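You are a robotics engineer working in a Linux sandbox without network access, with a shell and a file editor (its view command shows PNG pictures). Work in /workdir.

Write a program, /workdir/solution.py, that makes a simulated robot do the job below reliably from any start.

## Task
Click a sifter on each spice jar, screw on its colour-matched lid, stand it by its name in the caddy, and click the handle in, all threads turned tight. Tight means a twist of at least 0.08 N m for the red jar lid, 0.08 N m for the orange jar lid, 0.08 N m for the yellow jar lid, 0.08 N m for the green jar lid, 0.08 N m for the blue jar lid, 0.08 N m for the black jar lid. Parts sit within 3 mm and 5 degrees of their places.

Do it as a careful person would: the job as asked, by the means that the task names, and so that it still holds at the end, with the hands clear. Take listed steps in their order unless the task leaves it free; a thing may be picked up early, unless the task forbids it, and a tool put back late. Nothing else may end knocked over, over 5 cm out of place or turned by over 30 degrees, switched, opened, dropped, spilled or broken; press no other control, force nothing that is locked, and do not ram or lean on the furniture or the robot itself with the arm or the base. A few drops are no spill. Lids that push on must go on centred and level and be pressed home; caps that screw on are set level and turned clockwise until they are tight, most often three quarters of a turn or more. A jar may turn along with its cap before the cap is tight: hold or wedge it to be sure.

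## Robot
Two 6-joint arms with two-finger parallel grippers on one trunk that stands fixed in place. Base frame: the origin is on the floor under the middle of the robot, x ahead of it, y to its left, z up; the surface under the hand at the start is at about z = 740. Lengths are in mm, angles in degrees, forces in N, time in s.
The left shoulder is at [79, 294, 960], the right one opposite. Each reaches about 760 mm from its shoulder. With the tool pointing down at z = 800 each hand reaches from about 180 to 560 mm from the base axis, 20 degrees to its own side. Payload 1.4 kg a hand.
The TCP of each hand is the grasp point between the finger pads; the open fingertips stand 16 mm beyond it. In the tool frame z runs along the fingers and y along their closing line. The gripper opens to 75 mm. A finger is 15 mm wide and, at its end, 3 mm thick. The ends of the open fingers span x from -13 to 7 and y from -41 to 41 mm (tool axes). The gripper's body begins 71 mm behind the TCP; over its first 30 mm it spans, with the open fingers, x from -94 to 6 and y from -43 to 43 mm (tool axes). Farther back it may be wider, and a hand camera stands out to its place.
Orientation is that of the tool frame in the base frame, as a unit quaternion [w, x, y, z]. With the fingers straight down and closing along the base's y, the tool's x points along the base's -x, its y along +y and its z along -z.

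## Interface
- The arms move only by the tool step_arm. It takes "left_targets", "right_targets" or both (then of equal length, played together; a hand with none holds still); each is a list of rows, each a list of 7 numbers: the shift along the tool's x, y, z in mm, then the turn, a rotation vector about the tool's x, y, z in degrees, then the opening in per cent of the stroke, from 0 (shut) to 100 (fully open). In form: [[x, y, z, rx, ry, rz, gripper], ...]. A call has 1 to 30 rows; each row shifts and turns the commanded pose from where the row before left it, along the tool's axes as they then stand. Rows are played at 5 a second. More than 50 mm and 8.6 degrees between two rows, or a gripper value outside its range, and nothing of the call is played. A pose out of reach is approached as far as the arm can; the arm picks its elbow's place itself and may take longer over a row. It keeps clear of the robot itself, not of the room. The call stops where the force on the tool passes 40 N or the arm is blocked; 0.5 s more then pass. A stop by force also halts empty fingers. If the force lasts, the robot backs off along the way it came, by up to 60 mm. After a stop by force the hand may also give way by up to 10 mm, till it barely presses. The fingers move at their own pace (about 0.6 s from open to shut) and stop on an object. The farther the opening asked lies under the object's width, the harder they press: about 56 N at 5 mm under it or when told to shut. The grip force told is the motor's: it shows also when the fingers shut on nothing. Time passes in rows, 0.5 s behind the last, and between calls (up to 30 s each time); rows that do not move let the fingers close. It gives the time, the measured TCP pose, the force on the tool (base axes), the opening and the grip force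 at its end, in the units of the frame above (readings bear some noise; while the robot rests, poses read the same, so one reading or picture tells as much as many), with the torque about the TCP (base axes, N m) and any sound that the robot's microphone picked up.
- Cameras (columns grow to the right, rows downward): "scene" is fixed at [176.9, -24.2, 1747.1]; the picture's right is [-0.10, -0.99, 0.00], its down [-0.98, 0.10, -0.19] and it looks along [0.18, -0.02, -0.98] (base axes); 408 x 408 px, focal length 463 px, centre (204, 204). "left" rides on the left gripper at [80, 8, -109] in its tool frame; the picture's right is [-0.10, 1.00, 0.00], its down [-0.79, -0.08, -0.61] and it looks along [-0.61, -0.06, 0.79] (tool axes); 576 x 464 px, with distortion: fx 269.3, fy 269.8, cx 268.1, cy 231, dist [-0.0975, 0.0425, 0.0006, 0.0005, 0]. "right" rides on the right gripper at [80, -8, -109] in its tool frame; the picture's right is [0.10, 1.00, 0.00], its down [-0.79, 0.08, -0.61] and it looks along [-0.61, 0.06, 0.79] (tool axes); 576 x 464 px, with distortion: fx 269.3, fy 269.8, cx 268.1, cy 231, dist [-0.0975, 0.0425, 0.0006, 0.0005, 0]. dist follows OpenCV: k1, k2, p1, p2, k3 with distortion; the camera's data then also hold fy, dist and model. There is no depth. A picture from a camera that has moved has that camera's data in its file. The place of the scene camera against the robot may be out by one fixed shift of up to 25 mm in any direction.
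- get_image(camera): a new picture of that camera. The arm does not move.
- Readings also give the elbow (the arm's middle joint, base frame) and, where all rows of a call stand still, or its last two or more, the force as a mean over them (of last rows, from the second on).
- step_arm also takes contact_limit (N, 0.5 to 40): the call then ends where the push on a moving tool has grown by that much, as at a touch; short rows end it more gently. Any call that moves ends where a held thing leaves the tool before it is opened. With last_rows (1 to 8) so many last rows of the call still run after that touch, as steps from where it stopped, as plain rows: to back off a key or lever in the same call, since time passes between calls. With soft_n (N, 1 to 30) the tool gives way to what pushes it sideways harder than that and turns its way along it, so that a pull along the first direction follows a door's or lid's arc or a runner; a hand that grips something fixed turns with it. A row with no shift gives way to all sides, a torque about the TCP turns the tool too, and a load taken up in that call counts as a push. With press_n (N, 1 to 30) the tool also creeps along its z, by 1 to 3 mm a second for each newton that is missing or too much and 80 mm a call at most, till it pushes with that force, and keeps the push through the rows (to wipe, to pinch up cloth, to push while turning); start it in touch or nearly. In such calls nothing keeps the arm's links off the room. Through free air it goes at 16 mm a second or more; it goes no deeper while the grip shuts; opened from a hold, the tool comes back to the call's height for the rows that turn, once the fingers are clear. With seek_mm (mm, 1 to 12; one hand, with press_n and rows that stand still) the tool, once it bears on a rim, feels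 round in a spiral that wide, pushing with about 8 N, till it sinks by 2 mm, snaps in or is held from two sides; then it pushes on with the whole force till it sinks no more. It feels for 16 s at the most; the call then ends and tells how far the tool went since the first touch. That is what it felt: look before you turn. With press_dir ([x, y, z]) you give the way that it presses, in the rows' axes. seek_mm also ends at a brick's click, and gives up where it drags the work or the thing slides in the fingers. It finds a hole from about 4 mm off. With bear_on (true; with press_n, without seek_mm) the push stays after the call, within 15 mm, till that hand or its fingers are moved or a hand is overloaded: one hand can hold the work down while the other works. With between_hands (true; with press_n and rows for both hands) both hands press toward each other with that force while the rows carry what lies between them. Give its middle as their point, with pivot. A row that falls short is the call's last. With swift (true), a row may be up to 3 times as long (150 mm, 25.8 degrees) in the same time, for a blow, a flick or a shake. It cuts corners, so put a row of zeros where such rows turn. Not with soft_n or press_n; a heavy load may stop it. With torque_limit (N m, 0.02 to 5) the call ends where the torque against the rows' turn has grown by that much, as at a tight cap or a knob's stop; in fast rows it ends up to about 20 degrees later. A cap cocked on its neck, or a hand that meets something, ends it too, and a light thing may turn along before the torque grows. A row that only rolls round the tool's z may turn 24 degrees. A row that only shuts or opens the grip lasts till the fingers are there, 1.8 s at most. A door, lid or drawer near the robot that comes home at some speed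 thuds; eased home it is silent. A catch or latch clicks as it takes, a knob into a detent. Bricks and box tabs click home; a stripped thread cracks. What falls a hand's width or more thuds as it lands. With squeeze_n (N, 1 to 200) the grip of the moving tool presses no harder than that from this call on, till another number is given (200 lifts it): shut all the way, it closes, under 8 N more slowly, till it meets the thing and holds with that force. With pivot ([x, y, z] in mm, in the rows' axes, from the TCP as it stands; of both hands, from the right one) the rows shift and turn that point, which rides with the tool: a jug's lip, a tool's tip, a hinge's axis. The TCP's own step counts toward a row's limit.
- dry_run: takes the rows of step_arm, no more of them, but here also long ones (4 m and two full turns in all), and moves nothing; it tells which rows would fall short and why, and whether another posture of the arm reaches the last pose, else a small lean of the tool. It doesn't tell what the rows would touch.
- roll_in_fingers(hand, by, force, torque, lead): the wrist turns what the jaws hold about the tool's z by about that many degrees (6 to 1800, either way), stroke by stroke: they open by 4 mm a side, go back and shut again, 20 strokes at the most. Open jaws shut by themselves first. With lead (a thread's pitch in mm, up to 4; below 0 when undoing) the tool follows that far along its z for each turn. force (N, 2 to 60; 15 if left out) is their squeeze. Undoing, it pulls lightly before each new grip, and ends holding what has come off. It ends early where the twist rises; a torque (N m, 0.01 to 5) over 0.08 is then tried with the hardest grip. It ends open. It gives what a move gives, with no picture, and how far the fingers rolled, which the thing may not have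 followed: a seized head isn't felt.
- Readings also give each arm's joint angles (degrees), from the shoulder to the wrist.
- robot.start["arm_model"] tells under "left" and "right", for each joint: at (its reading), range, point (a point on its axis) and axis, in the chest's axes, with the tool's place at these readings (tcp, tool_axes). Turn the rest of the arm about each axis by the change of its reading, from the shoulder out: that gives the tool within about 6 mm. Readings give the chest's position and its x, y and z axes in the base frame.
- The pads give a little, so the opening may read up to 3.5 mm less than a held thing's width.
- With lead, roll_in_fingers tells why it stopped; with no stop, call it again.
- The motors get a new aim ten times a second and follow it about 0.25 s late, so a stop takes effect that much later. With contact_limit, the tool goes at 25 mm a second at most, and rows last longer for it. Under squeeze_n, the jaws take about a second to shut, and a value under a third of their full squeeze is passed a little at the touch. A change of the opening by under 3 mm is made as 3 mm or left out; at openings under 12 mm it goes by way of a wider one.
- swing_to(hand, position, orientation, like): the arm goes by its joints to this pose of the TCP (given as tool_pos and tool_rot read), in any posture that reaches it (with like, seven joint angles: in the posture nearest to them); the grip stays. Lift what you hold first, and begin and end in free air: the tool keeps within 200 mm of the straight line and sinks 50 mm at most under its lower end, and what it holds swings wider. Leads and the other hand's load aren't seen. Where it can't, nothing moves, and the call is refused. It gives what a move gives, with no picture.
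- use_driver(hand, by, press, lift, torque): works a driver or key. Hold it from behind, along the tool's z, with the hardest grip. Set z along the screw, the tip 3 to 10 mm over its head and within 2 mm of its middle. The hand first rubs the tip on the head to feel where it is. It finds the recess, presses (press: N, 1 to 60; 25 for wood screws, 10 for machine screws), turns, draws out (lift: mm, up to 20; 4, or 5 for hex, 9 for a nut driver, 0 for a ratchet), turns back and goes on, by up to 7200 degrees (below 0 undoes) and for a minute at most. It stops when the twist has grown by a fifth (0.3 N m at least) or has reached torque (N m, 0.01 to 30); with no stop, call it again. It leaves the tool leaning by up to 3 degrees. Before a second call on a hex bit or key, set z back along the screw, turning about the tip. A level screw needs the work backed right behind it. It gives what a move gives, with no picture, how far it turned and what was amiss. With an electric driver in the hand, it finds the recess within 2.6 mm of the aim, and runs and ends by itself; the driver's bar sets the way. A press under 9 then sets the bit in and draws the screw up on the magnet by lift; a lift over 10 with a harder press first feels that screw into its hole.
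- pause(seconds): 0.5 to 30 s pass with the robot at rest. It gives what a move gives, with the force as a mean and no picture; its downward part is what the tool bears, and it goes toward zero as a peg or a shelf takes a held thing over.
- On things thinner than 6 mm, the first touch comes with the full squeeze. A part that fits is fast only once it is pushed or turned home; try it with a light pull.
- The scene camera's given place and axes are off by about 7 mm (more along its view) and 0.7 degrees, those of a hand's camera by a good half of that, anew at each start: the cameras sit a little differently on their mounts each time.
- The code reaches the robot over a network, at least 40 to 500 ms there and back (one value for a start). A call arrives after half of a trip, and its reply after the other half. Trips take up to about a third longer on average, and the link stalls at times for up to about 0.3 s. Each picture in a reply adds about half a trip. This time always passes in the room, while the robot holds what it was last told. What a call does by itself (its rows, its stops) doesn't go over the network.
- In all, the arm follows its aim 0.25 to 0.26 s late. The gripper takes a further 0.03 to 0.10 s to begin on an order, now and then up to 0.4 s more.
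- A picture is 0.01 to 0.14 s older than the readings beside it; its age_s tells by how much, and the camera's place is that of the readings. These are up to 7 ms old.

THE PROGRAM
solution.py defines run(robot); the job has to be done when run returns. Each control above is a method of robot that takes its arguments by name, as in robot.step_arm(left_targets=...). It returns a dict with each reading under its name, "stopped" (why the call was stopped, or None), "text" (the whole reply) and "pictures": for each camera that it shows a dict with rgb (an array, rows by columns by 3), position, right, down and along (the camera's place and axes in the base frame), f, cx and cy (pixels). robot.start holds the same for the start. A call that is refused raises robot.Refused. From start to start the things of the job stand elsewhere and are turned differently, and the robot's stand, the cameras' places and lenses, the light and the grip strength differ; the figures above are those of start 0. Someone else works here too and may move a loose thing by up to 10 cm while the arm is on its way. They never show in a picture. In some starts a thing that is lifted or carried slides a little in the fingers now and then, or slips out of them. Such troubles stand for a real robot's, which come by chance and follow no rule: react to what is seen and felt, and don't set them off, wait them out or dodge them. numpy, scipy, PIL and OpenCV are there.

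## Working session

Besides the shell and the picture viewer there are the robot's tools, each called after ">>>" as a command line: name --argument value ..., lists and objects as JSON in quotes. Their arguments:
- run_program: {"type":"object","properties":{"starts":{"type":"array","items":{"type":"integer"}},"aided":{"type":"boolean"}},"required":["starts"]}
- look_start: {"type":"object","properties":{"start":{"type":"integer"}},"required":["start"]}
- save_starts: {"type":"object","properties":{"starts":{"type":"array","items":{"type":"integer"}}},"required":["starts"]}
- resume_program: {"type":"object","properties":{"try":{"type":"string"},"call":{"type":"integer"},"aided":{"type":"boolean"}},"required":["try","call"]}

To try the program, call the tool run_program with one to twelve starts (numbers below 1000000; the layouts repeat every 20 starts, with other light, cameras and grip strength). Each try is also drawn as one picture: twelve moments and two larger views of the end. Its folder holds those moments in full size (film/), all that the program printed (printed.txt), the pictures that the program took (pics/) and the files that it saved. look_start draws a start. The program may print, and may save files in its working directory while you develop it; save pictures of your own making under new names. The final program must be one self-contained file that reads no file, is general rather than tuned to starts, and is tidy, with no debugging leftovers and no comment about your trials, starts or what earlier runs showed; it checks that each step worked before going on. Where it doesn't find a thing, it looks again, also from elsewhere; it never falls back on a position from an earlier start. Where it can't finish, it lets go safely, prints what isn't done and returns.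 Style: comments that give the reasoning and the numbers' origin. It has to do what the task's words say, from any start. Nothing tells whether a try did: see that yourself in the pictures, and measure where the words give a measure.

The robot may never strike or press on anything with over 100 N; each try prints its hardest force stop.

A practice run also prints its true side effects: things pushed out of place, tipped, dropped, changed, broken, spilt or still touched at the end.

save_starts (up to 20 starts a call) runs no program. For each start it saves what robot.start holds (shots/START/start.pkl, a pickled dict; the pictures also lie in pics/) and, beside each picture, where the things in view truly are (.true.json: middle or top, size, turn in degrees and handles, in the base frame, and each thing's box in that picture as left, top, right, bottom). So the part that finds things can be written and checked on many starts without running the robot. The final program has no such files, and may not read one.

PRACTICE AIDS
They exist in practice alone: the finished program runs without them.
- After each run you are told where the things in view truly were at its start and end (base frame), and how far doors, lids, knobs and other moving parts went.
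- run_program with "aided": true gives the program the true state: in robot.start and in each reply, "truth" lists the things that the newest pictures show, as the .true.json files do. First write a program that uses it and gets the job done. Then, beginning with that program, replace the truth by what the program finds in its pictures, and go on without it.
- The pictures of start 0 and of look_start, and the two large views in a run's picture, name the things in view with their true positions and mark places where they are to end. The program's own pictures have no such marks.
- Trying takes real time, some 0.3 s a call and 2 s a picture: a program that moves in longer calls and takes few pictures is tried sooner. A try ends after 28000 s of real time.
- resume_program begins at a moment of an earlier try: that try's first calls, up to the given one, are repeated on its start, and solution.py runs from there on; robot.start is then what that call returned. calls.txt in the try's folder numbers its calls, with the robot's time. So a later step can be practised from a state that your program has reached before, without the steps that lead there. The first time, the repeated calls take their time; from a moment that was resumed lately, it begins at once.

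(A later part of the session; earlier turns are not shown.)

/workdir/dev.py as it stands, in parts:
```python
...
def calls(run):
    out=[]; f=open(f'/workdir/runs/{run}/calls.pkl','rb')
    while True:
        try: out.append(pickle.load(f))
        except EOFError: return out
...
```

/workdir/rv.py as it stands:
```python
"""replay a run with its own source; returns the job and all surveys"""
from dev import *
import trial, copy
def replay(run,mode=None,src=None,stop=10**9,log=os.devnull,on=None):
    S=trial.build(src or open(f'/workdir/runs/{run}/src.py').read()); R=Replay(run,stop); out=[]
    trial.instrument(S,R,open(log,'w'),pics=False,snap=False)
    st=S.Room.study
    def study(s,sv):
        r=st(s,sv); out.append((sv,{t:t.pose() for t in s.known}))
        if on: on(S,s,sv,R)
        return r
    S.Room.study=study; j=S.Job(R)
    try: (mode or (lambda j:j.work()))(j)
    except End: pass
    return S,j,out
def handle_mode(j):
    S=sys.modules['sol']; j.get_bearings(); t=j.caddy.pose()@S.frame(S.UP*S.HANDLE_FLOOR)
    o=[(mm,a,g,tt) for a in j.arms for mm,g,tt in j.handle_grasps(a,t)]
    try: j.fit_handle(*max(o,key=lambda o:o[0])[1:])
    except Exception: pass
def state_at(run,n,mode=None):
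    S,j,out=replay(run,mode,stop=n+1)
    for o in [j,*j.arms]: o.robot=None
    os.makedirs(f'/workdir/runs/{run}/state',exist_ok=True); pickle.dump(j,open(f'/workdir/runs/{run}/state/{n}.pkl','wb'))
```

View /workdir/v/a.png

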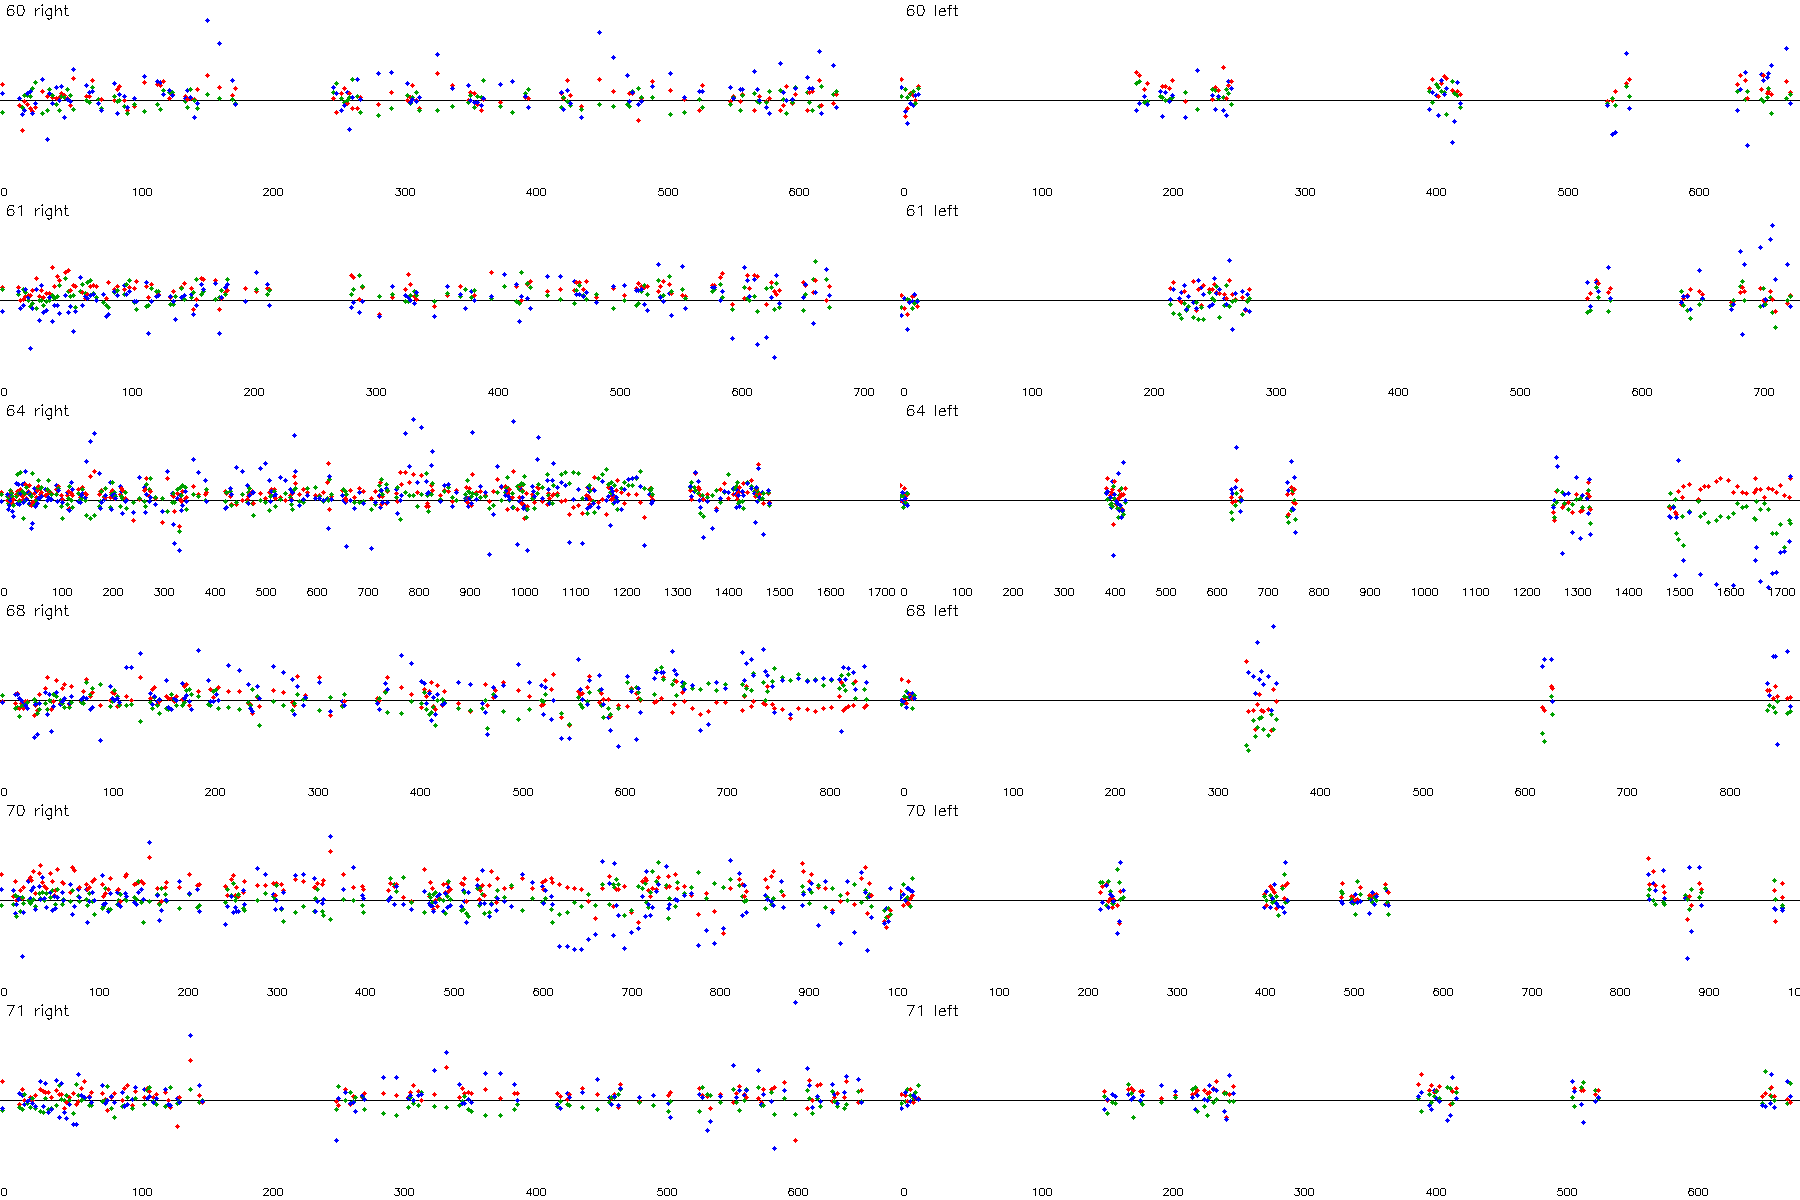

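```bash
cd /workdir; python - <<'E'
import dev,numpy as np
for r in (61,62,64,65,66,68,70):
    C=dev.calls(f'020_start{r}')
    for i,(n,kw,rep) in enumerate(C):
        if n=='swing_to': print(r,i,'SWING',kw['hand'],kw['position'],rep.get(kw['hand']+'_tool_pos'),rep.get('refused'), rep.get('stopped'))
        elif rep.get('stopped') : print(r,i,rep['stopped'][:230])
E
```

```text
62 233 stopped in row 6 (right hand): the arm was blocked; the commanded pose is now the measured one
62 249 stopped in row 8 (right hand): the arm was blocked (hand on something outside); the commanded pose is now the measured one
62 259 stopped in row 8 (right hand): the arm was blocked; the commanded pose is now the measured one
62 276 stopped in row 4 (right hand): the arm was blocked (hand on something outside); the commanded pose is now the measured one
62 286 stopped in row 8 (right hand): the arm was blocked; the commanded pose is now the measured one
62 297 stopped in row 6 (right hand): the arm was blocked (hand on something outside); the commanded pose is now the measured one
62 745 SWING right [528.8, -27.7, 828.5] [528.9, -28.0, 828.3] None None
62 767 SWING left [267.3, 262.6, 865.2] [267.3, 262.2, 865.2] None None
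62 886 SWING left [455.0, -32.7, 836.6] [455.1, -32.7, 836.6] None None
64 1517 stopped in row 13 (left hand): the force on the tool passed its limit at 40 N (the readings are from after the stop); the commanded pose is now the measured one
64 1529 stopped in row 2 (left hand): the force on the tool passed its limit at 40 N (the readings are from after the stop); the commanded pose is now the measured one
64 1530 stopped in row 2 (left hand): the force on the tool passed its limit at 40 N (the readings are from after the stop); the commanded pose is now the measured one
64 1531 stopped in row 4 (left hand): the force on the tool passed its limit at 40 N (the readings are from after the stop); the commanded pose is now the measured one
65 71 SWING right [243.9, -359.4, 861.4] [244.0, -359.3, 861.3] None None
65 438 stopped in row 3 (right hand): the force on the tool passed its limit at 40 N (the readings are from after the stop); the commanded pose is now the measured one
65 449 stopped in row 3 (right hand): the force on the tool passed its limit at 42 N (the readings are from after the stop); the commanded pose is now the measured one
65 464 stopped in row 5 (right hand): the force on the tool passed its limit at 40 N (the readings are from after the stop); the commanded pose is now the measured one
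65 572 SWING right [230.9, -220.6, 818.4] [233.6, -217.8, 822.0] None None
65 617 stopped in row 7 (right hand): the held thing left the tool; the commanded pose is now the measured one
65 666 SWING right [235.1, -220.4, 867.1] [235.4, -220.7, 867.0] None None
66 291 stopped in row 5 (right hand): the force on the tool passed its limit at 40 N (the readings are from after the stop); the commanded pose is now the measured one
66 347 stopped in row 5 (right hand): the force on the tool passed its limit at 40 N (the readings are from after the stop); the commanded pose is now the measured one
68 32 stopped in row 6 (right hand): the held thing left the tool; the commanded pose is now the measured one
68 634 stopped in row 11 (left hand): the held thing left the tool; the commanded pose is now the measured one
70 992 stopped in row 15 (left hand): the held thing left the tool; the commanded pose is now the measured one
```

```bash
cd /workdir && cat tl.py | head -30; python tl.py 020_start60 020_start61 020_start65 020_start68 020_start71 | cut -c1-330 | head -50
```

```text
"""summary of the heavy phase of each lid in runs"""
import sys,re,glob
for run in sys.argv[1:]:
    L=open(f'runs/{run}/log.txt').read().split('\n')
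    cur=None
    for l in L:
        if 'turn_lid' in l:
            cur=[l.split('turn_lid')[1][:16],[]]
        elif cur is not None:
            m=re.search(r'bear F=(\S+) miss \[(.*?)\] z=(\S+) hd=(\S+) ft \[(.*?)\] tq=(\S+) w=(\S+)',l)
            if m and float(m[1])>5:
                ms=list(map(float,m[2].split())); ft=list(map(float,m[5].split()))
                cur[1].append((float(m[1]),ms,float(m[3]),ft,float(m[6]),float(m[7])))
            if '--- next' in l or 'PRINT' in l:
                h=[c for c in cur[1] if c[0]>20]; f=[c for c in cur[1] if c[0]<=20]
                print(run[-2:],cur[0].ljust(16),'w%.1f'%(cur[1][0][5] if cur[1] else 0),'free',' '.join('%.2f'%c[4] for c in f),'|',' '.join('%.2f/%.0f/%.0f/%.0f'%(c[4],c[2],(c[1][0]**2+c[1][1]**2)**.5,c[3][2]) for c in h[:9]),'n%d'%len(h),'SB' if 'PRINT' in l else '')
                cur=None
60  L green jar (-1 w44.8 free 0.04 0.02 0.00 0.04 0.06 0.04 | 0.00/60/2/27 0.04/59/3/30 0.08/59/3/31 0.22/59/4/29 0.27/59/6/30 n5 
60  R blue jar (-91 w44.8 free 0.03 -0.01 0.03 0.04 0.02 0.04 | 0.06/60/2/29 0.05/59/2/30 0.11/59/2/30 0.23/60/5/30 0.22/62/6/30 n5 
60  R black jar (-1 w45.1 free 0.05 0.05 0.04 0.04 0.04 0.04 | 0.05/58/3/28 0.02/58/5/30 0.07/57/6/30 0.23/58/6/30 0.28/60/7/29 n5 SB
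60  R yellow jar (- w44.8 free 0.02 0.03 0.04 -0.01 0.03 0.05 | 0.03/60/3/29 0.09/60/4/31 0.17/60/3/32 0.22/61/6/30 n4 
60  R red jar (-93. w44.5 free 0.01 0.03 0.06 0.06 0.04 0.01 | 0.07/53/4/27 0.20/51/6/30 0.24/51/8/31 n3 
60  R orange jar (- w45.1 free 0.04 0.06 0.03 0.05 0.03 0.04 | 0.04/59/3/30 0.07/59/4/31 0.17/59/5/31 0.23/60/7/32 n4 
61  R yellow jar (- w44.8 free 0.02 0.01 0.08 0.05 0.05 0.02 | 0.05/61/2/32 0.13/62/1/32 0.19/62/1/32 0.21/62/1/31 n4 
61  R green jar (-1 w45.1 free 0.02 0.00 0.03 0.05 0.02 0.00 | 0.11/61/1/31 0.07/62/2/33 0.14/62/3/32 0.25/62/4/31 n4 
61  R blue jar (-87 w44.4 free 0.03 0.05 0.02 0.01 0.01 0.05 | 0.08/62/0/31 0.09/62/1/32 0.19/62/2/31 0.25/62/3/31 n4 
61  R orange jar (- w45.1 free 0.04 0.09 0.01 0.06 0.04 0.00 | 0.10/56/1/28 0.25/53/1/31 0.23/53/1/32 n3 
61  R black jar (-1 w45.1 free 0.05 0.03 0.01 0.05 0.04 0.02 | 0.08/57/1/30 0.12/56/1/32 0.24/56/1/33 0.25/57/1/31 n4 
61  R red jar (-123 w44.4 free 0.02 -0.01 0.01 0.03 0.04 0.02 | 0.07/62/2/32 0.06/62/3/31 0.09/62/3/31 0.16/62/4/30 0.17/64/9/30 n5 
65  R green jar (-1 w45.1 free 0.06 0.04 0.03 0.03 0.05 0.07 | 0.04/59/2/30 0.04/59/1/30 0.16/58/1/31 0.22/59/2/30 n4 
65  R yellow jar (- w44.2 free 0.03 0.05 0.01 0.00 0.05 0.01 | 0.01/59/3/30 0.08/59/3/31 0.17/60/2/32 0.20/60/3/30 n4 
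65  R red jar (-105 w44.5 free 0.01 0.07 0.03 0.02 0.03 0.04 | 0.03/50/3/25 0.21/46/3/29 0.23/44/2/31 n3 
65  R blue jar (-98 w44.5 free 0.04 0.04 0.07 0.04 0.02 0.04 | 0.01/60/1/30 0.06/60/0/31 0.08/60/2/31 0.18/60/2/31 0.15/60/7/30 0.17/61/12/29 0.13/61/18/30 0.14/53/22/22 0.25/51/19/27 n11 SB
65  R blue jar (-98 w44.4 free  | 0.22/56/4/35 n1 SB
65  R blue jar (-10 w0.0 free  |  n0 SB
65  R blue jar (-10 w44.2 free  | 0.15/60/6/34 0.15/60/9/33 0.26/60/11/33 n3 
65  R black jar (-8 w44.5 free -0.02 0.02 0.04 -0.01 0.04 -0.01 0.01 | 0.03/62/2/30 0.06/61/3/30 0.17/62/3/29 0.19/62/2/29 n4 
65  R orange jar (- w44.7 free 0.03 0.01 0.01 0.02 0.00 0.08 0.01 | 0.02/63/3/27 0.03/63/4/27 0.10/62/4/25 0.16/62/3/25 n4 SB
65  R orange jar (- w44.4 free  | 0.23/61/2/28 0.21/61/2/28 0.22/62/1/29 n3 
68  R yellow jar (- w44.6 free 0.02 0.00 -0.01 0.05 -0.01 0.05 | 0.03/61/1/31 0.08/60/0/31 0.27/60/0/31 0.26/61/1/31 n4 
68  R black jar (-1 w44.0 free 0.04 0.03 0.04 0.04 0.04 0.05 | 0.05/60/1/31 0.03/58/1/31 0.24/55/0/30 0.21/54/3/31 n4 
68  R green jar (-1 w44.8 free 0.01 0.04 0.00 0.05 0.04 0.04 | 0.09/61/0/32 0.13/60/1/33 0.25/61/1/33 0.25/61/2/32 n4 
68  R blue jar (-10 w44.3 free 0.02 0.03 0.05 0.06 0.02 -0.01 | 0.04/61/1/31 0.05/56/1/30 0.11/56/1/32 0.20/56/3/32 0.21/56/5/31 n5 
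68  R orange jar (- w44.0 free 0.05 0.04 0.05 0.04 0.06 0.04 | 0.07/61/1/32 0.08/60/1/33 0.10/60/1/33 0.15/56/2/30 0.24/54/2/31 0.25/54/3/30 n6 
68  R red jar (-131 w44.3 free 0.06 0.02 0.03 0.05 0.01 0.03 | 0.01/61/2/31 0.10/61/2/32 0.13/61/3/31 0.28/61/4/31 0.19/62/4/30 n5 
71  L green jar (-1 w44.5 free 0.01 0.05 0.03 0.02 0.04 0.03 | -0.01/60/3/27 0.08/60/3/29 0.06/58/2/28 0.12/54/3/25 0.20/53/2/28 0.20/53/3/28 n6 
71  R blue jar (-98 w44.5 free 0.09 -0.01 0.02 0.04 0.02 0.04 | 0.03/59/0/30 0.31/56/3/30 0.26/56/3/31 n3 
71  R red jar (-86. w44.5 free 0.02 0.01 -0.01 0.02 0.01 0.00 | 0.02/62/2/31 0.07/62/2/31 0.13/62/1/31 0.30/60/2/30 n4 
71  R black jar (-1 w44.8 free 0.04 0.03 0.00 0.04 0.04 0.02 | 0.05/62/2/31 0.05/61/2/31 0.24/62/1/32 0.22/62/4/31 n4 
71  R yellow jar (- w45.0 free 0.02 0.03 0.04 0.03 0.04 0.03 | 0.10/62/3/31 0.07/62/2/32 0.26/63/1/32 0.29/62/2/31 n4 
71  R orange jar (- w45.0 free 0.05 0.02 0.01 0.05 0.06 0.00 | 0.05/62/1/33 0.06/62/1/32 0.25/62/1/32 0.26/62/2/32 n4 
```

```bash
cd /workdir && sed -n 195,262p runs/020_start60/log.txt | cut -c1-190; cat ins.py; python ins.py 020 | tail -40 | cut -c1-200
```

```text
[291|554]   clasped w=44.8 local [-0.6 -0.  20.2]
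[292|558]   bear F=10 miss [-1.1  0.4 -0.1] z=63.9 hd=42 ft [-3.  -1.1  9.9] tq=0.040 w=44.8 
[293|561]   bear F=10 miss [-0.5  0.8  0.3] z=63.4 hd=-25 ft [ 0.3 -0.2  8.7] tq=0.020 w=44.8 
[294|564]   bear F=10 miss [ 0.5  0.4 -0.2] z=62.5 hd=-91 ft [1.6 0.1 9.2] tq=0.040 w=44.8 
[295|565]   bear F=0 miss [-0.4  0.4 -0. ] z=62.5 hd=-91 ft [-2.1  0.1  0.7] tq=0.020 w=44.8 
[300|578]   settled [-0.8  0.5 -1.2] rot [0.2 0.3 0.2]
[302|581]   clasped w=44.2 local [-0.1 -0.  20. ]
[303|583]   bear F=30 miss [-1.8  1.2 -2.8] z=59.5 hd=89 ft [-1.3 -1.3 29.4] tq=0.060 w=44.2 
[304|584]   bear F=30 miss [-1.7  0.1 -0.3] z=59.0 hd=69 ft [-0.8 -0.7 30.5] tq=0.050 w=44.2 
[305|586]   bear F=30 miss [-1.8 -0.3  0.1] z=58.9 hd=50 ft [-1.3 -0.6 30.3] tq=0.110 w=44.2 
[306|588]   bear F=30 miss [-4.7  2.   1.6] z=60.3 hd=30 ft [-2.1  0.2 30.1] tq=0.230 w=44.2 
[307|590]   bear F=30 miss [-5.5  3.   1.5] z=61.6 hd=11 ft [-1.6  0.5 30.3] tq=0.220 w=44.2 
[308|592]   bear F=0 miss [-2.1  1.3  0.2] z=61.7 hd=10 ft [2.3 0.6 0.2] tq=0.040 w=44.2 
[311|594]   pic 60 right n=6 sup=0.93 dhand [-0.5 -1.1 -0.2] cpu 0.2
[311|594] --- next (plan 0.5s)
[311|594] put_lid_on black jar R 61.9 (-123.9,76.1)
[311|594] pick R black lid 0 61.9
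[313|600]   pic 61 right n=2 sup=0.92 dhand [-0.2  0.2  0.3] cpu 0.1
[314|602]   settled [-0.7 -0.2 -1. ] rot [0.  0.2 0. ]
[316|605]   clasped w=45.1 local [-1.9 -0.  18.7]
[316|605] insert R  black jar 81.3 67.0
[318|611]   pic 62 right n=2 sup=0.86 dhand [-0.2  0.5 -0.1] held 0.97 d[-0.4  0.   0.3  0.   0.2  0. ] cpu 0.1
[320|613]   pic 63 right n=2 sup=0.93 dhand [-0.4  0.1 -0.1] held 1.00 d[-0.1  0.   0.2  0.   0.2  0. ] cpu 0.1
[324|618]   settled [-0.1  1.4 -1.2] rot [-0.2  0.1 -0. ]
[326|622]   bear F=4 miss [-0.5  2.3 -0.4] z=66.7 hd=76 ft [ 0.5 -0.2  2.3] tq=-0.020 w=45.1 
[326|622] turn_lid R black jar (-123.9,76.1)
[327|626]   bear F=10 miss [-0.3  2.2 -0.3] z=65.5 hd=10 ft [-1.  0. 10.] tq=0.050 w=45.1 
[328|629]   bear F=10 miss [-0.5  2.4  0.1] z=64.9 hd=-58 ft [ 2.4 -1.3  9.8] tq=0.050 w=45.1 
[329|632]   bear F=10 miss [-0.1  2.5  0.3] z=64.4 hd=-123 ft [ 2.2 -0.6  8.8] tq=0.040 w=45.1 
[330|634]   bear F=0 miss [-0.7  0.7 -0.4] z=64.1 hd=-124 ft [-0.8  0.4 -0.6] tq=0.040 w=45.1 
[335|646]   settled [-0.1  1.  -0.5] rot [ 0.2  0.1 -0.5]
[337|649]   clasped w=44.5 local [-0.4 -0.  21. ]
[338|652]   bear F=10 miss [-0.   4.5 -0.4] z=63.6 hd=10 ft [-3.5  1.6  8.8] tq=0.040 w=44.5 
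[339|655]   bear F=10 miss [0.2 6.3 0.1] z=63.0 hd=-57 ft [1.3 0.5 9.4] tq=0.040 w=44.5 
[340|658]   bear F=10 miss [ 2.6  6.6 -0.1] z=62.1 hd=-123 ft [ 2.9 -0.1  9.5] tq=0.040 w=44.5 
[341|660]   bear F=0 miss [0.4 0.9 0.3] z=62.4 hd=-124 ft [ 2.5 -0.9 -0.2] tq=0.080 w=44.5 
[346|673]   settled [-0.9  1.8 -0.2] rot [ 0.2  0.  -0.2]
[348|676]   clasped w=45.1 local [ 0.2 -0.  20.7]
[349|678]   bear F=30 miss [-2.2  1.4 -4.1] z=58.3 hd=56 ft [-2.2 -0.2 28.4] tq=0.050 w=45.1 
[350|680]   bear F=30 miss [-4.5  2.  -0.4] z=57.7 hd=36 ft [-2.  0. 30.] tq=0.020 w=45.1 
[351|682]   bear F=30 miss [-5.3  3.  -0.2] z=57.3 hd=17 ft [-2.2  0.6 30.1] tq=0.070 w=45.1 
[352|683]   bear F=30 miss [-4.3  4.5  0.9] z=58.0 hd=-2 ft [-1.1  1.  29.8] tq=0.230 w=45.1 
[353|685]   bear F=30 miss [-3.4  5.7  1.9] z=59.6 hd=-22 ft [-0.7  0.9 29.2] tq=0.280 w=45.1 
[354|687]   bear F=0 miss [-1.   1.5  0. ] z=59.7 hd=-23 ft [ 3.8 -2.   1.1] tq=0.030 w=45.1 
[357|689]   pic 64 right n=3 sup=0.94 dhand [ 0.3  1.  -0. ] MISSED black jar cpu 0.3
[357|689] PRINT Setback: the black jar isn't to be seen in its place.
[357|689] overview
[359|693]   pic 65 scene n=12 sup=0.87 MOVED black jar[ 4.6 -2.   0. ] cpu 0.3
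[359|693] --- next (plan 0.3s)
[359|693] put_lid_on yellow jar R 28.9 (-75.4,124.6)
[359|693] pick R yellow lid 0 28.9
[362|702]   pic 66 right n=2 sup=0.96 dhand [-0.7 -0.2 -0.1] cpu 0.1
[363|704]   settled [-0.2 -0.1  0.5] rot [ 0.1 -0.1  0.2]
[365|706]   clasped w=45.1 local [-1.2  0.  20.2]
[365|706] insert R  yellow jar 81.3 67.0
[367|712]   pic 67 right n=2 sup=0.88 dhand [ 0.2 -0.4 -0.1] held 0.93 d[ 0.1  0.1  0.5 -0.   0.1  0. ] cpu 0.2
[369|715]   pic 68 right n=2 sup=0.90 dhand [-0.3  0.   0.1] held 0.97 d[-0.1 -0.   0.1 -0.   0.2  0. ] cpu 0.2
[372|719]   settled [-0.1 -0.2 -0.7] rot [-0.1 -0.5  0.1]
[374|724]   bear F=4 miss [-0.1 -0.2 -0.4] z=66.7 hd=125 ft [-0.6  0.8  2.8] tq=-0.020 w=44.8 
[374|724] turn_lid R yellow jar (-75.4,124.6)
[375|727]   bear F=10 miss [-0.6 -0.2 -0.4] z=65.5 hd=58 ft [-1.9 -1.1 10.5] tq=0.020 w=44.8 
[376|730]   bear F=10 miss [-1.  -0.5  0.3] z=65.1 hd=-9 ft [ 2.1  0.5 10. ] tq=0.030 w=44.8 
[377|733]   bear F=10 miss [-1.1 -0.4  0.2] z=64.5 hd=-75 ft [1.9 0.1 9.6] tq=0.040 w=44.8 
[378|735]   bear F=0 miss [-0.9 -0.2 -0.3] z=64.2 hd=-75 ft [ 1.7 -0.4  0.8] tq=0.020 w=44.8 
[381|745]   settled [ 0.1  0.2 -0.6] rot [-0.1 -0.   0.1]
[383|747]   clasped w=44.8 local [-0.4  0.  20.3]
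[384|750]   bear F=10 miss [-1.4  0.3 -0.6] z=63.4 hd=58 ft [-2.2 -0.3  9.6] tq=-0.010 w=44.8 
[385|754]   bear F=10 miss [-2.1 -0.5  0.3] z=63.0 hd=-8 ft [0.8 0.8 8.8] tq=0.030 w=44.8 
import re,glob,sys,numpy as np
D={}
for f in sorted(glob.glob('runs/%s_*/log.txt'%sys.argv[1])):
    kind=None; st=None
    for l in open(f):
        m=re.search(r'insert [LR] +(.*?) (\d+\.\d) (\d+\.\d)',l)
        if m: kind={'73.0':'sifter','67.0':'lid','8.0':'jar','9.0':'handle','4.0':'back'}[m[3]]
        m=re.search(r'settled \[(.*?)\]',l)
        if m: st=np.array(m[1].split(),float)
        m=re.search(r'bear F=4 miss \[(.*?)\].*ft \[(.*?)\]',l)
        if m: ms=np.array(m[1].split(),float); D.setdefault(kind,[]).append((np.hypot(*st[:2]),ms[2],np.hypot(*ms[:2]),float(m[2].split()[2])))
for k,v in D.items():
    v=np.array(v); print(k,len(v),'z miss hist',dict(zip(*[x.tolist() for x in np.unique(np.round(v[:,1]).astype(int),return_counts=True)])))
    ok=v[:,1]<2.6
    print('   ok by settle err:',[(b,int((ok&(v[:,0]>=a)&(v[:,0]<b)).sum()),int(((v[:,0]>=a)&(v[:,0]<b)).sum())) for a,b in zip((0,.6,1,1.5,2,3),(.6,1,1.5,2,3,99))],'fz ok %.1f  not %.1f'%(np.median(v[ok,3]) if ok.any() else 0,np.median(v[~ok,3]) if (~ok).any() else 0))
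sifter 88 z miss hist {-1: 1, 0: 42, 1: 18, 2: 1, 3: 3, 4: 5, 5: 6, 6: 9, 7: 1, 8: 2}
   ok by settle err: [(0.6, 36, 44), (1, 14, 18), (1.5, 7, 19), (2, 3, 4), (3, 1, 2), (99, 1, 1)] fz ok 4.0  not 5.3
lid 82 z miss hist {-1: 12, 0: 39, 1: 3, 5: 1, 7: 1, 8: 1, 11: 3, 12: 6, 13: 13, 14: 3}
   ok by settle err: [(0.6, 19, 20), (1, 11, 11), (1.5, 11, 13), (2, 4, 8), (3, 6, 18), (99, 3, 12)] fz ok 4.2  not 10.6
jar 180 z miss hist {0: 16, 1: 19, 2: 8, 5: 1, 6: 2, 15: 2, 16: 5, 17: 3, 18: 4, 19: 15, 20: 22, 21: 43, 22: 37, 23: 3}
   ok by settle err: [(0.6, 4, 10), (1, 2, 4), (1.5, 12, 16), (2, 5, 8), (3, 15, 31), (99, 5, 111)] fz ok 4.4  not 9.5
handle 6 z miss hist {0: 2, 1: 4}
   ok by settle err: [(0.6, 2, 2), (1, 1, 1), (1.5, 2, 2), (2, 1, 1), (3, 0, 0), (99, 0, 0)] fz ok 4.8  not 0.0
back 25 z miss hist {1: 1, 4: 1, 19: 4, 20: 17, 21: 2}
   ok by settle err: [(0.6, 0, 0), (1, 0, 0), (1.5, 0, 0), (2, 0, 0), (3, 1, 2), (99, 0, 23)] fz ok 4.9  not 5.8
```

```bash
cd /workdir && grep -n "pic 8[4-7] \|pic 9[3-6] " runs/020_start66/log.txt | cut -c1-200; cat sh.py | head -20; python sh.py c2 s0.8 020_start66:85,86,95,94
```

```text
321:[490|975]   pic 84 right n=4 sup=0.91 dhand [ 0.3 -0.9 -0.1] held 1.00 d[ 0.   0.  -0.1 -0.   2.6 -0. ] cpu 0.2
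324:[498|986]   pic 85 right n=4 sup=0.93 dhand [-0.2 -0.3 -0.2] held 0.97 d[ 0.1  0.  -0.   0.   1.  -0. ] cpu 0.2
327:[506|997]   pic 86 right n=4 sup=0.90 dhand [-0.9  1.4 -0.2] held 0.90 d[ 0.  -0.   0.1 -0.  -0.4 -0. ] MISSED yellow jar cpu 0.2
331:[509|1010]   pic 87 right n=1 sup=1.00 dhand [-0.1 -0.  -0. ] held 1.00 d[ 0.1  0.  -0.1 -0.   0.1 -0. ] MISSED yellow jar cpu 0.1
364:[562|1116]   pic 93 right n=5 sup=0.92 dhand [-0.   0.1 -0.1] cpu 0.2
368:[564|1122]   pic 94 right n=2 sup=0.93 dhand [-0.   0.1  0.1] cpu 0.1
372:[572|1142]   pic 95 right n=4 sup=0.92 dhand [ 0.2 -0.   0. ] held 1.00 d[-0.7 -0.   0.1 -0.  -0.2 -0. ] cpu 0.2
376:[574|1147]   pic 96 right n=2 sup=0.87 dhand [-0.3 -0.  -0.1] held 0.93 d[-0.2  0.   0.2 -0.  -0.2 -0. ] cpu 0.1
"""sh.py run:pic[:x0,y0,x1,y1] ... -> v/a.png (annotated pictures; coordinates in the 2x image)"""
from dev import *
ims=[]; cols=2; sc=1
for a in sys.argv[1:]:
    if a[0]=='c': cols=int(a[1:]); continue
    if a[0]=='s': sc=float(a[1:]); continue
    p=a.split(':'); run=p[0] if '_' in p[0] else glob.glob(f'runs/{p[0]}_*')[0][5:]
    for k in p[1].split(','):
        raw=k[0]=='r'; k=int(k.lstrip('r'))
        im=cv2.resize(cv2.imread(pic_files(run)[k-1]),None,fx=2,fy=2,interpolation=cv2.INTER_CUBIC) if raw else cv2.imread(f'runs/{run}/ann/{k:03d}.jpg')
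        if len(p)>2: x0,y0,x1,y1=map(int,p[2].split(',')); im=im[y0:y1,x0:x1]
        im=cv2.resize(im,None,fx=sc,fy=sc,interpolation=cv2.INTER_AREA if sc<1 else cv2.INTER_CUBIC)
        ims.append(cv2.putText(im.copy(),f'{run} {k}',(5,16),0,.5,(0,0,255),1))
sheet(ims,cols)
```

View /workdir/v/a.png

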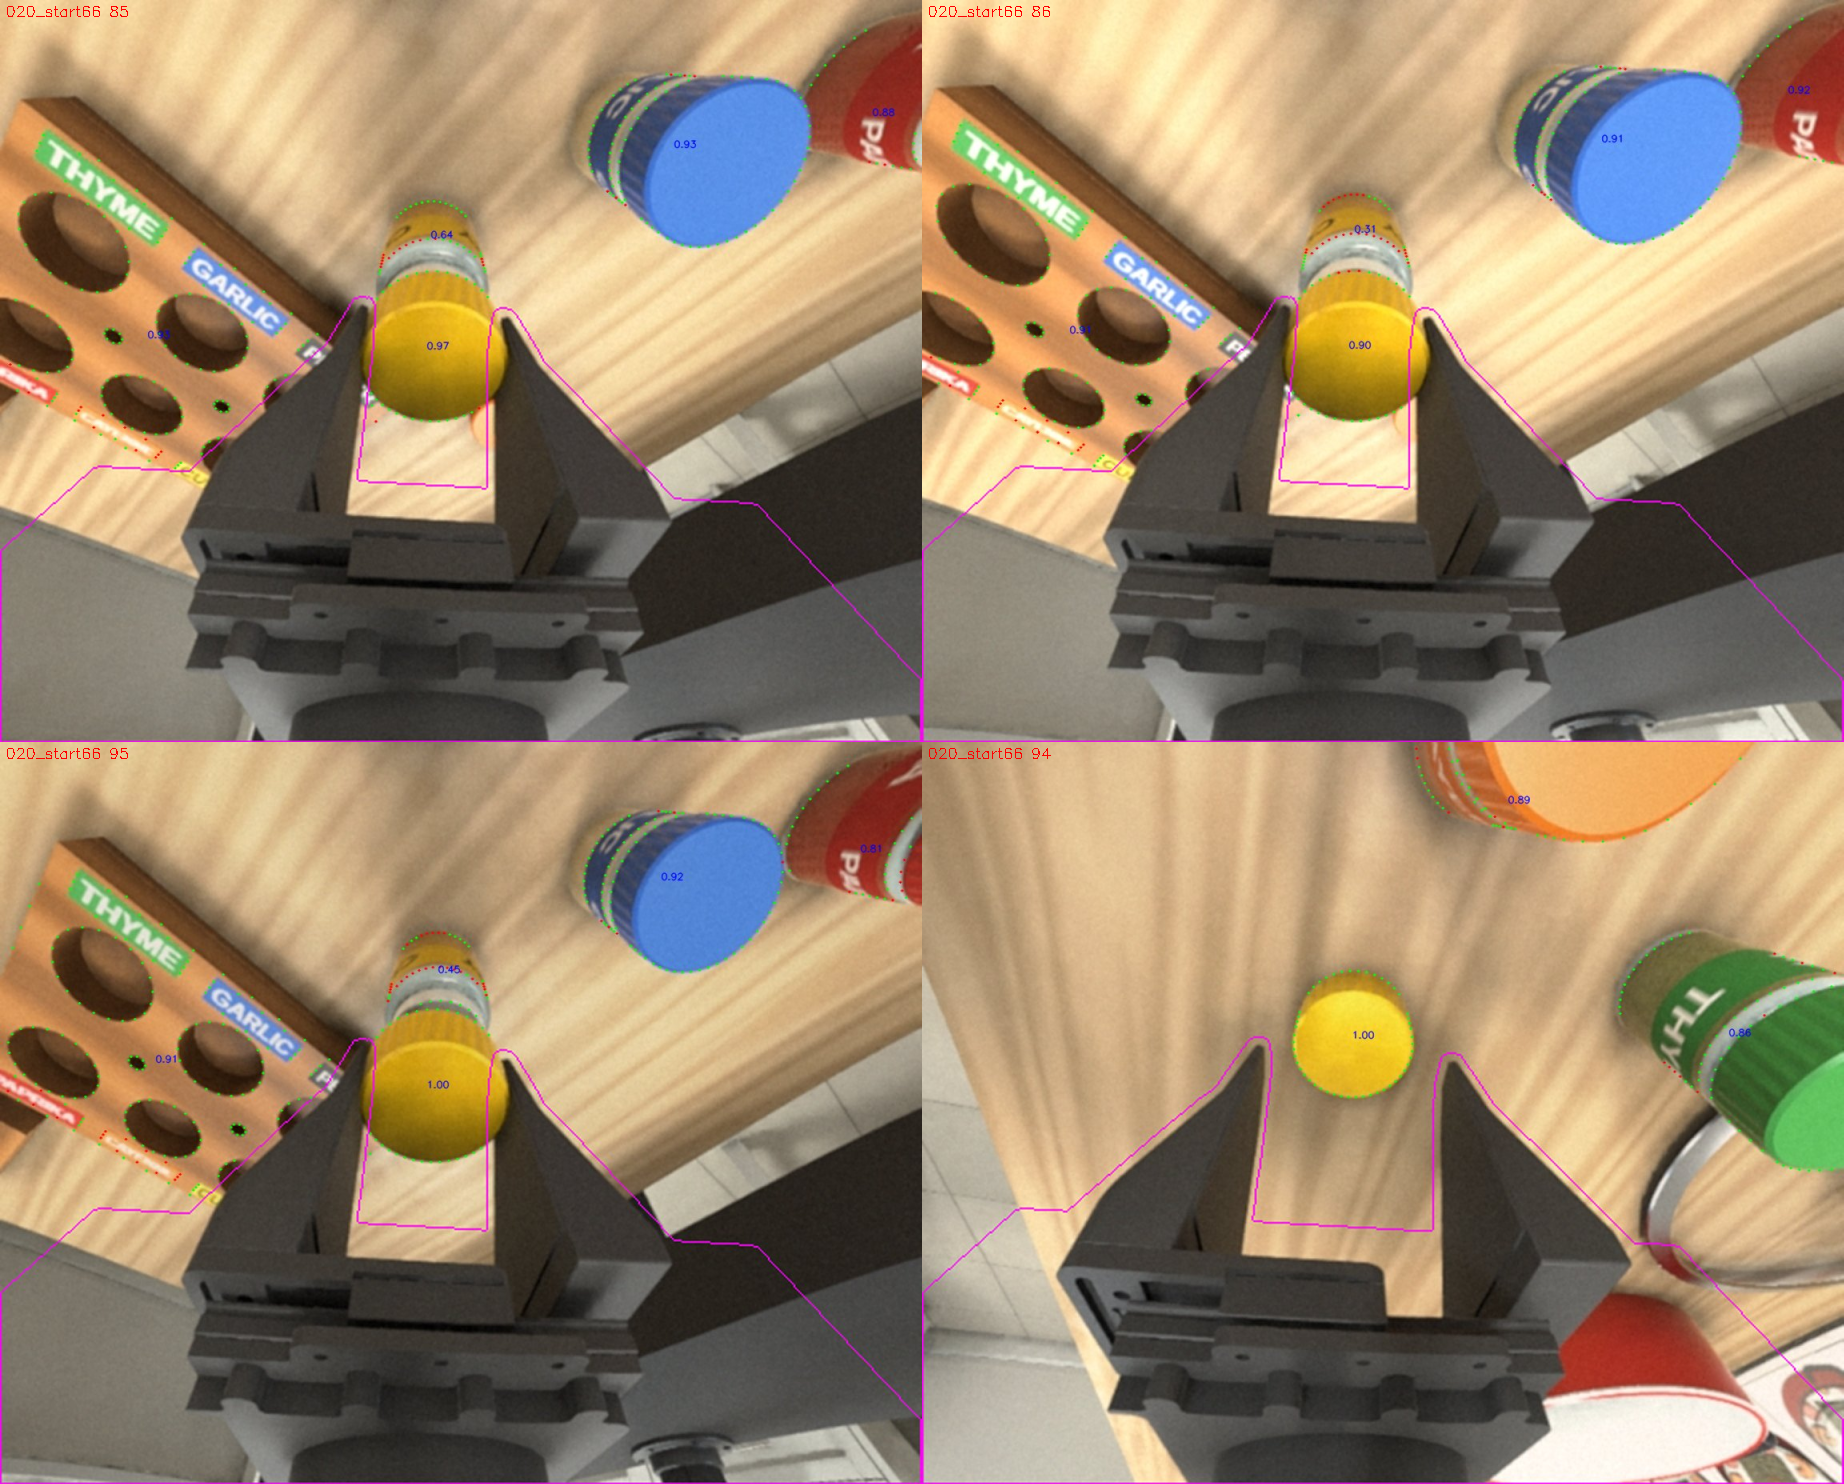

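```bash
cd /workdir && python sh.py c3 s3 020_start66:85,86,95,r85,r86,r95:440,220,640,420; cat res.py | head -40; cat t7.py
```

```text
"""mean edge offsets (mm, outward) per outline part: res.py kind run..."""
from rv import *
import collections
acc=collections.defaultdict(list); kinds=sys.argv[1].split(',')
def on(S,j,sv,R):
    v=sv.view
    if not v.dist.any(): return
    for t in sv.things:
        if t.kind not in kinds or sv.support.get(t,0)<.4 or t.rough is None: continue
        tr=S.Trace(v,t,sv.things)
        if len(tr)<12: continue
        o,ok=tr.edges(v,2.5); d=np.linalg.norm(tr.points()-v.eye,axis=1)
        for p,l,oo,k,dd in zip(tr.part,tr.local,o,ok,d):
            if dd>300: continue
            if t.kind=='caddy':
                key=('outer' if p==0 else 'hole' if p>12 else 'well' if p%2 else 'label')
                if key in('outer','label'): ay=abs(l[1]); key+=' y=%.1f'%ay if min(abs(ay-c) for c in (S.CADDY_SIZE[1]/2,S.LABEL_Y-S.LABEL_SIZE[1]/2,S.LABEL_Y+S.LABEL_SIZE[1]/2))<.01 else ' x'
            else: key='%s %s r%.1f z%s'%(t.top,'held' if isinstance(t.holder,S.Arm) else '',np.hypot(*l[:2]) if t.kind!='handle' else 0,round(l[2],1) if np.ptp(tr.local[tr.part==p,2])<.01 else 'flank')
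            acc[t.kind,key].append(oo if k else np.nan)
for run in sys.argv[2:]: replay(run,on=on)
for k in sorted(acc):
    a=np.array(acc[k]); print(k,len(a),'sound %.2f'%np.isfinite(a).mean(),'px quartiles',np.nanpercentile(a,[25,50,75]))
from rv import *
run='020_start64'
S=trial.build(open(f'runs/{run}/src.py').read()); R=Replay(run,1519); R.n=1507; R.kk=sum(c[0]=='get_image' for c in R.c[:1508])-1
trial.instrument(S,R,open(os.devnull,'w'),pics=False,snap=False)
j=trial.restore(S,R,run,1507)
sd=S.Arm.send
def send(a,aims,rest=0,**k):
    if R.n==1516:
        print('fr',a.friction,'droop',a.droop,'q',a.q,'aim',a.aim[:3,3])
        for q in aims[::2]: print(q,a.chain.tool(q)[:3,3])
    return sd(a,aims,rest,**k)
S.Arm.send=send
try: j.next_step()()
except (End,S.Setback) as e: print(j.arms[0].q, j.arms[0].reply['text'])
```

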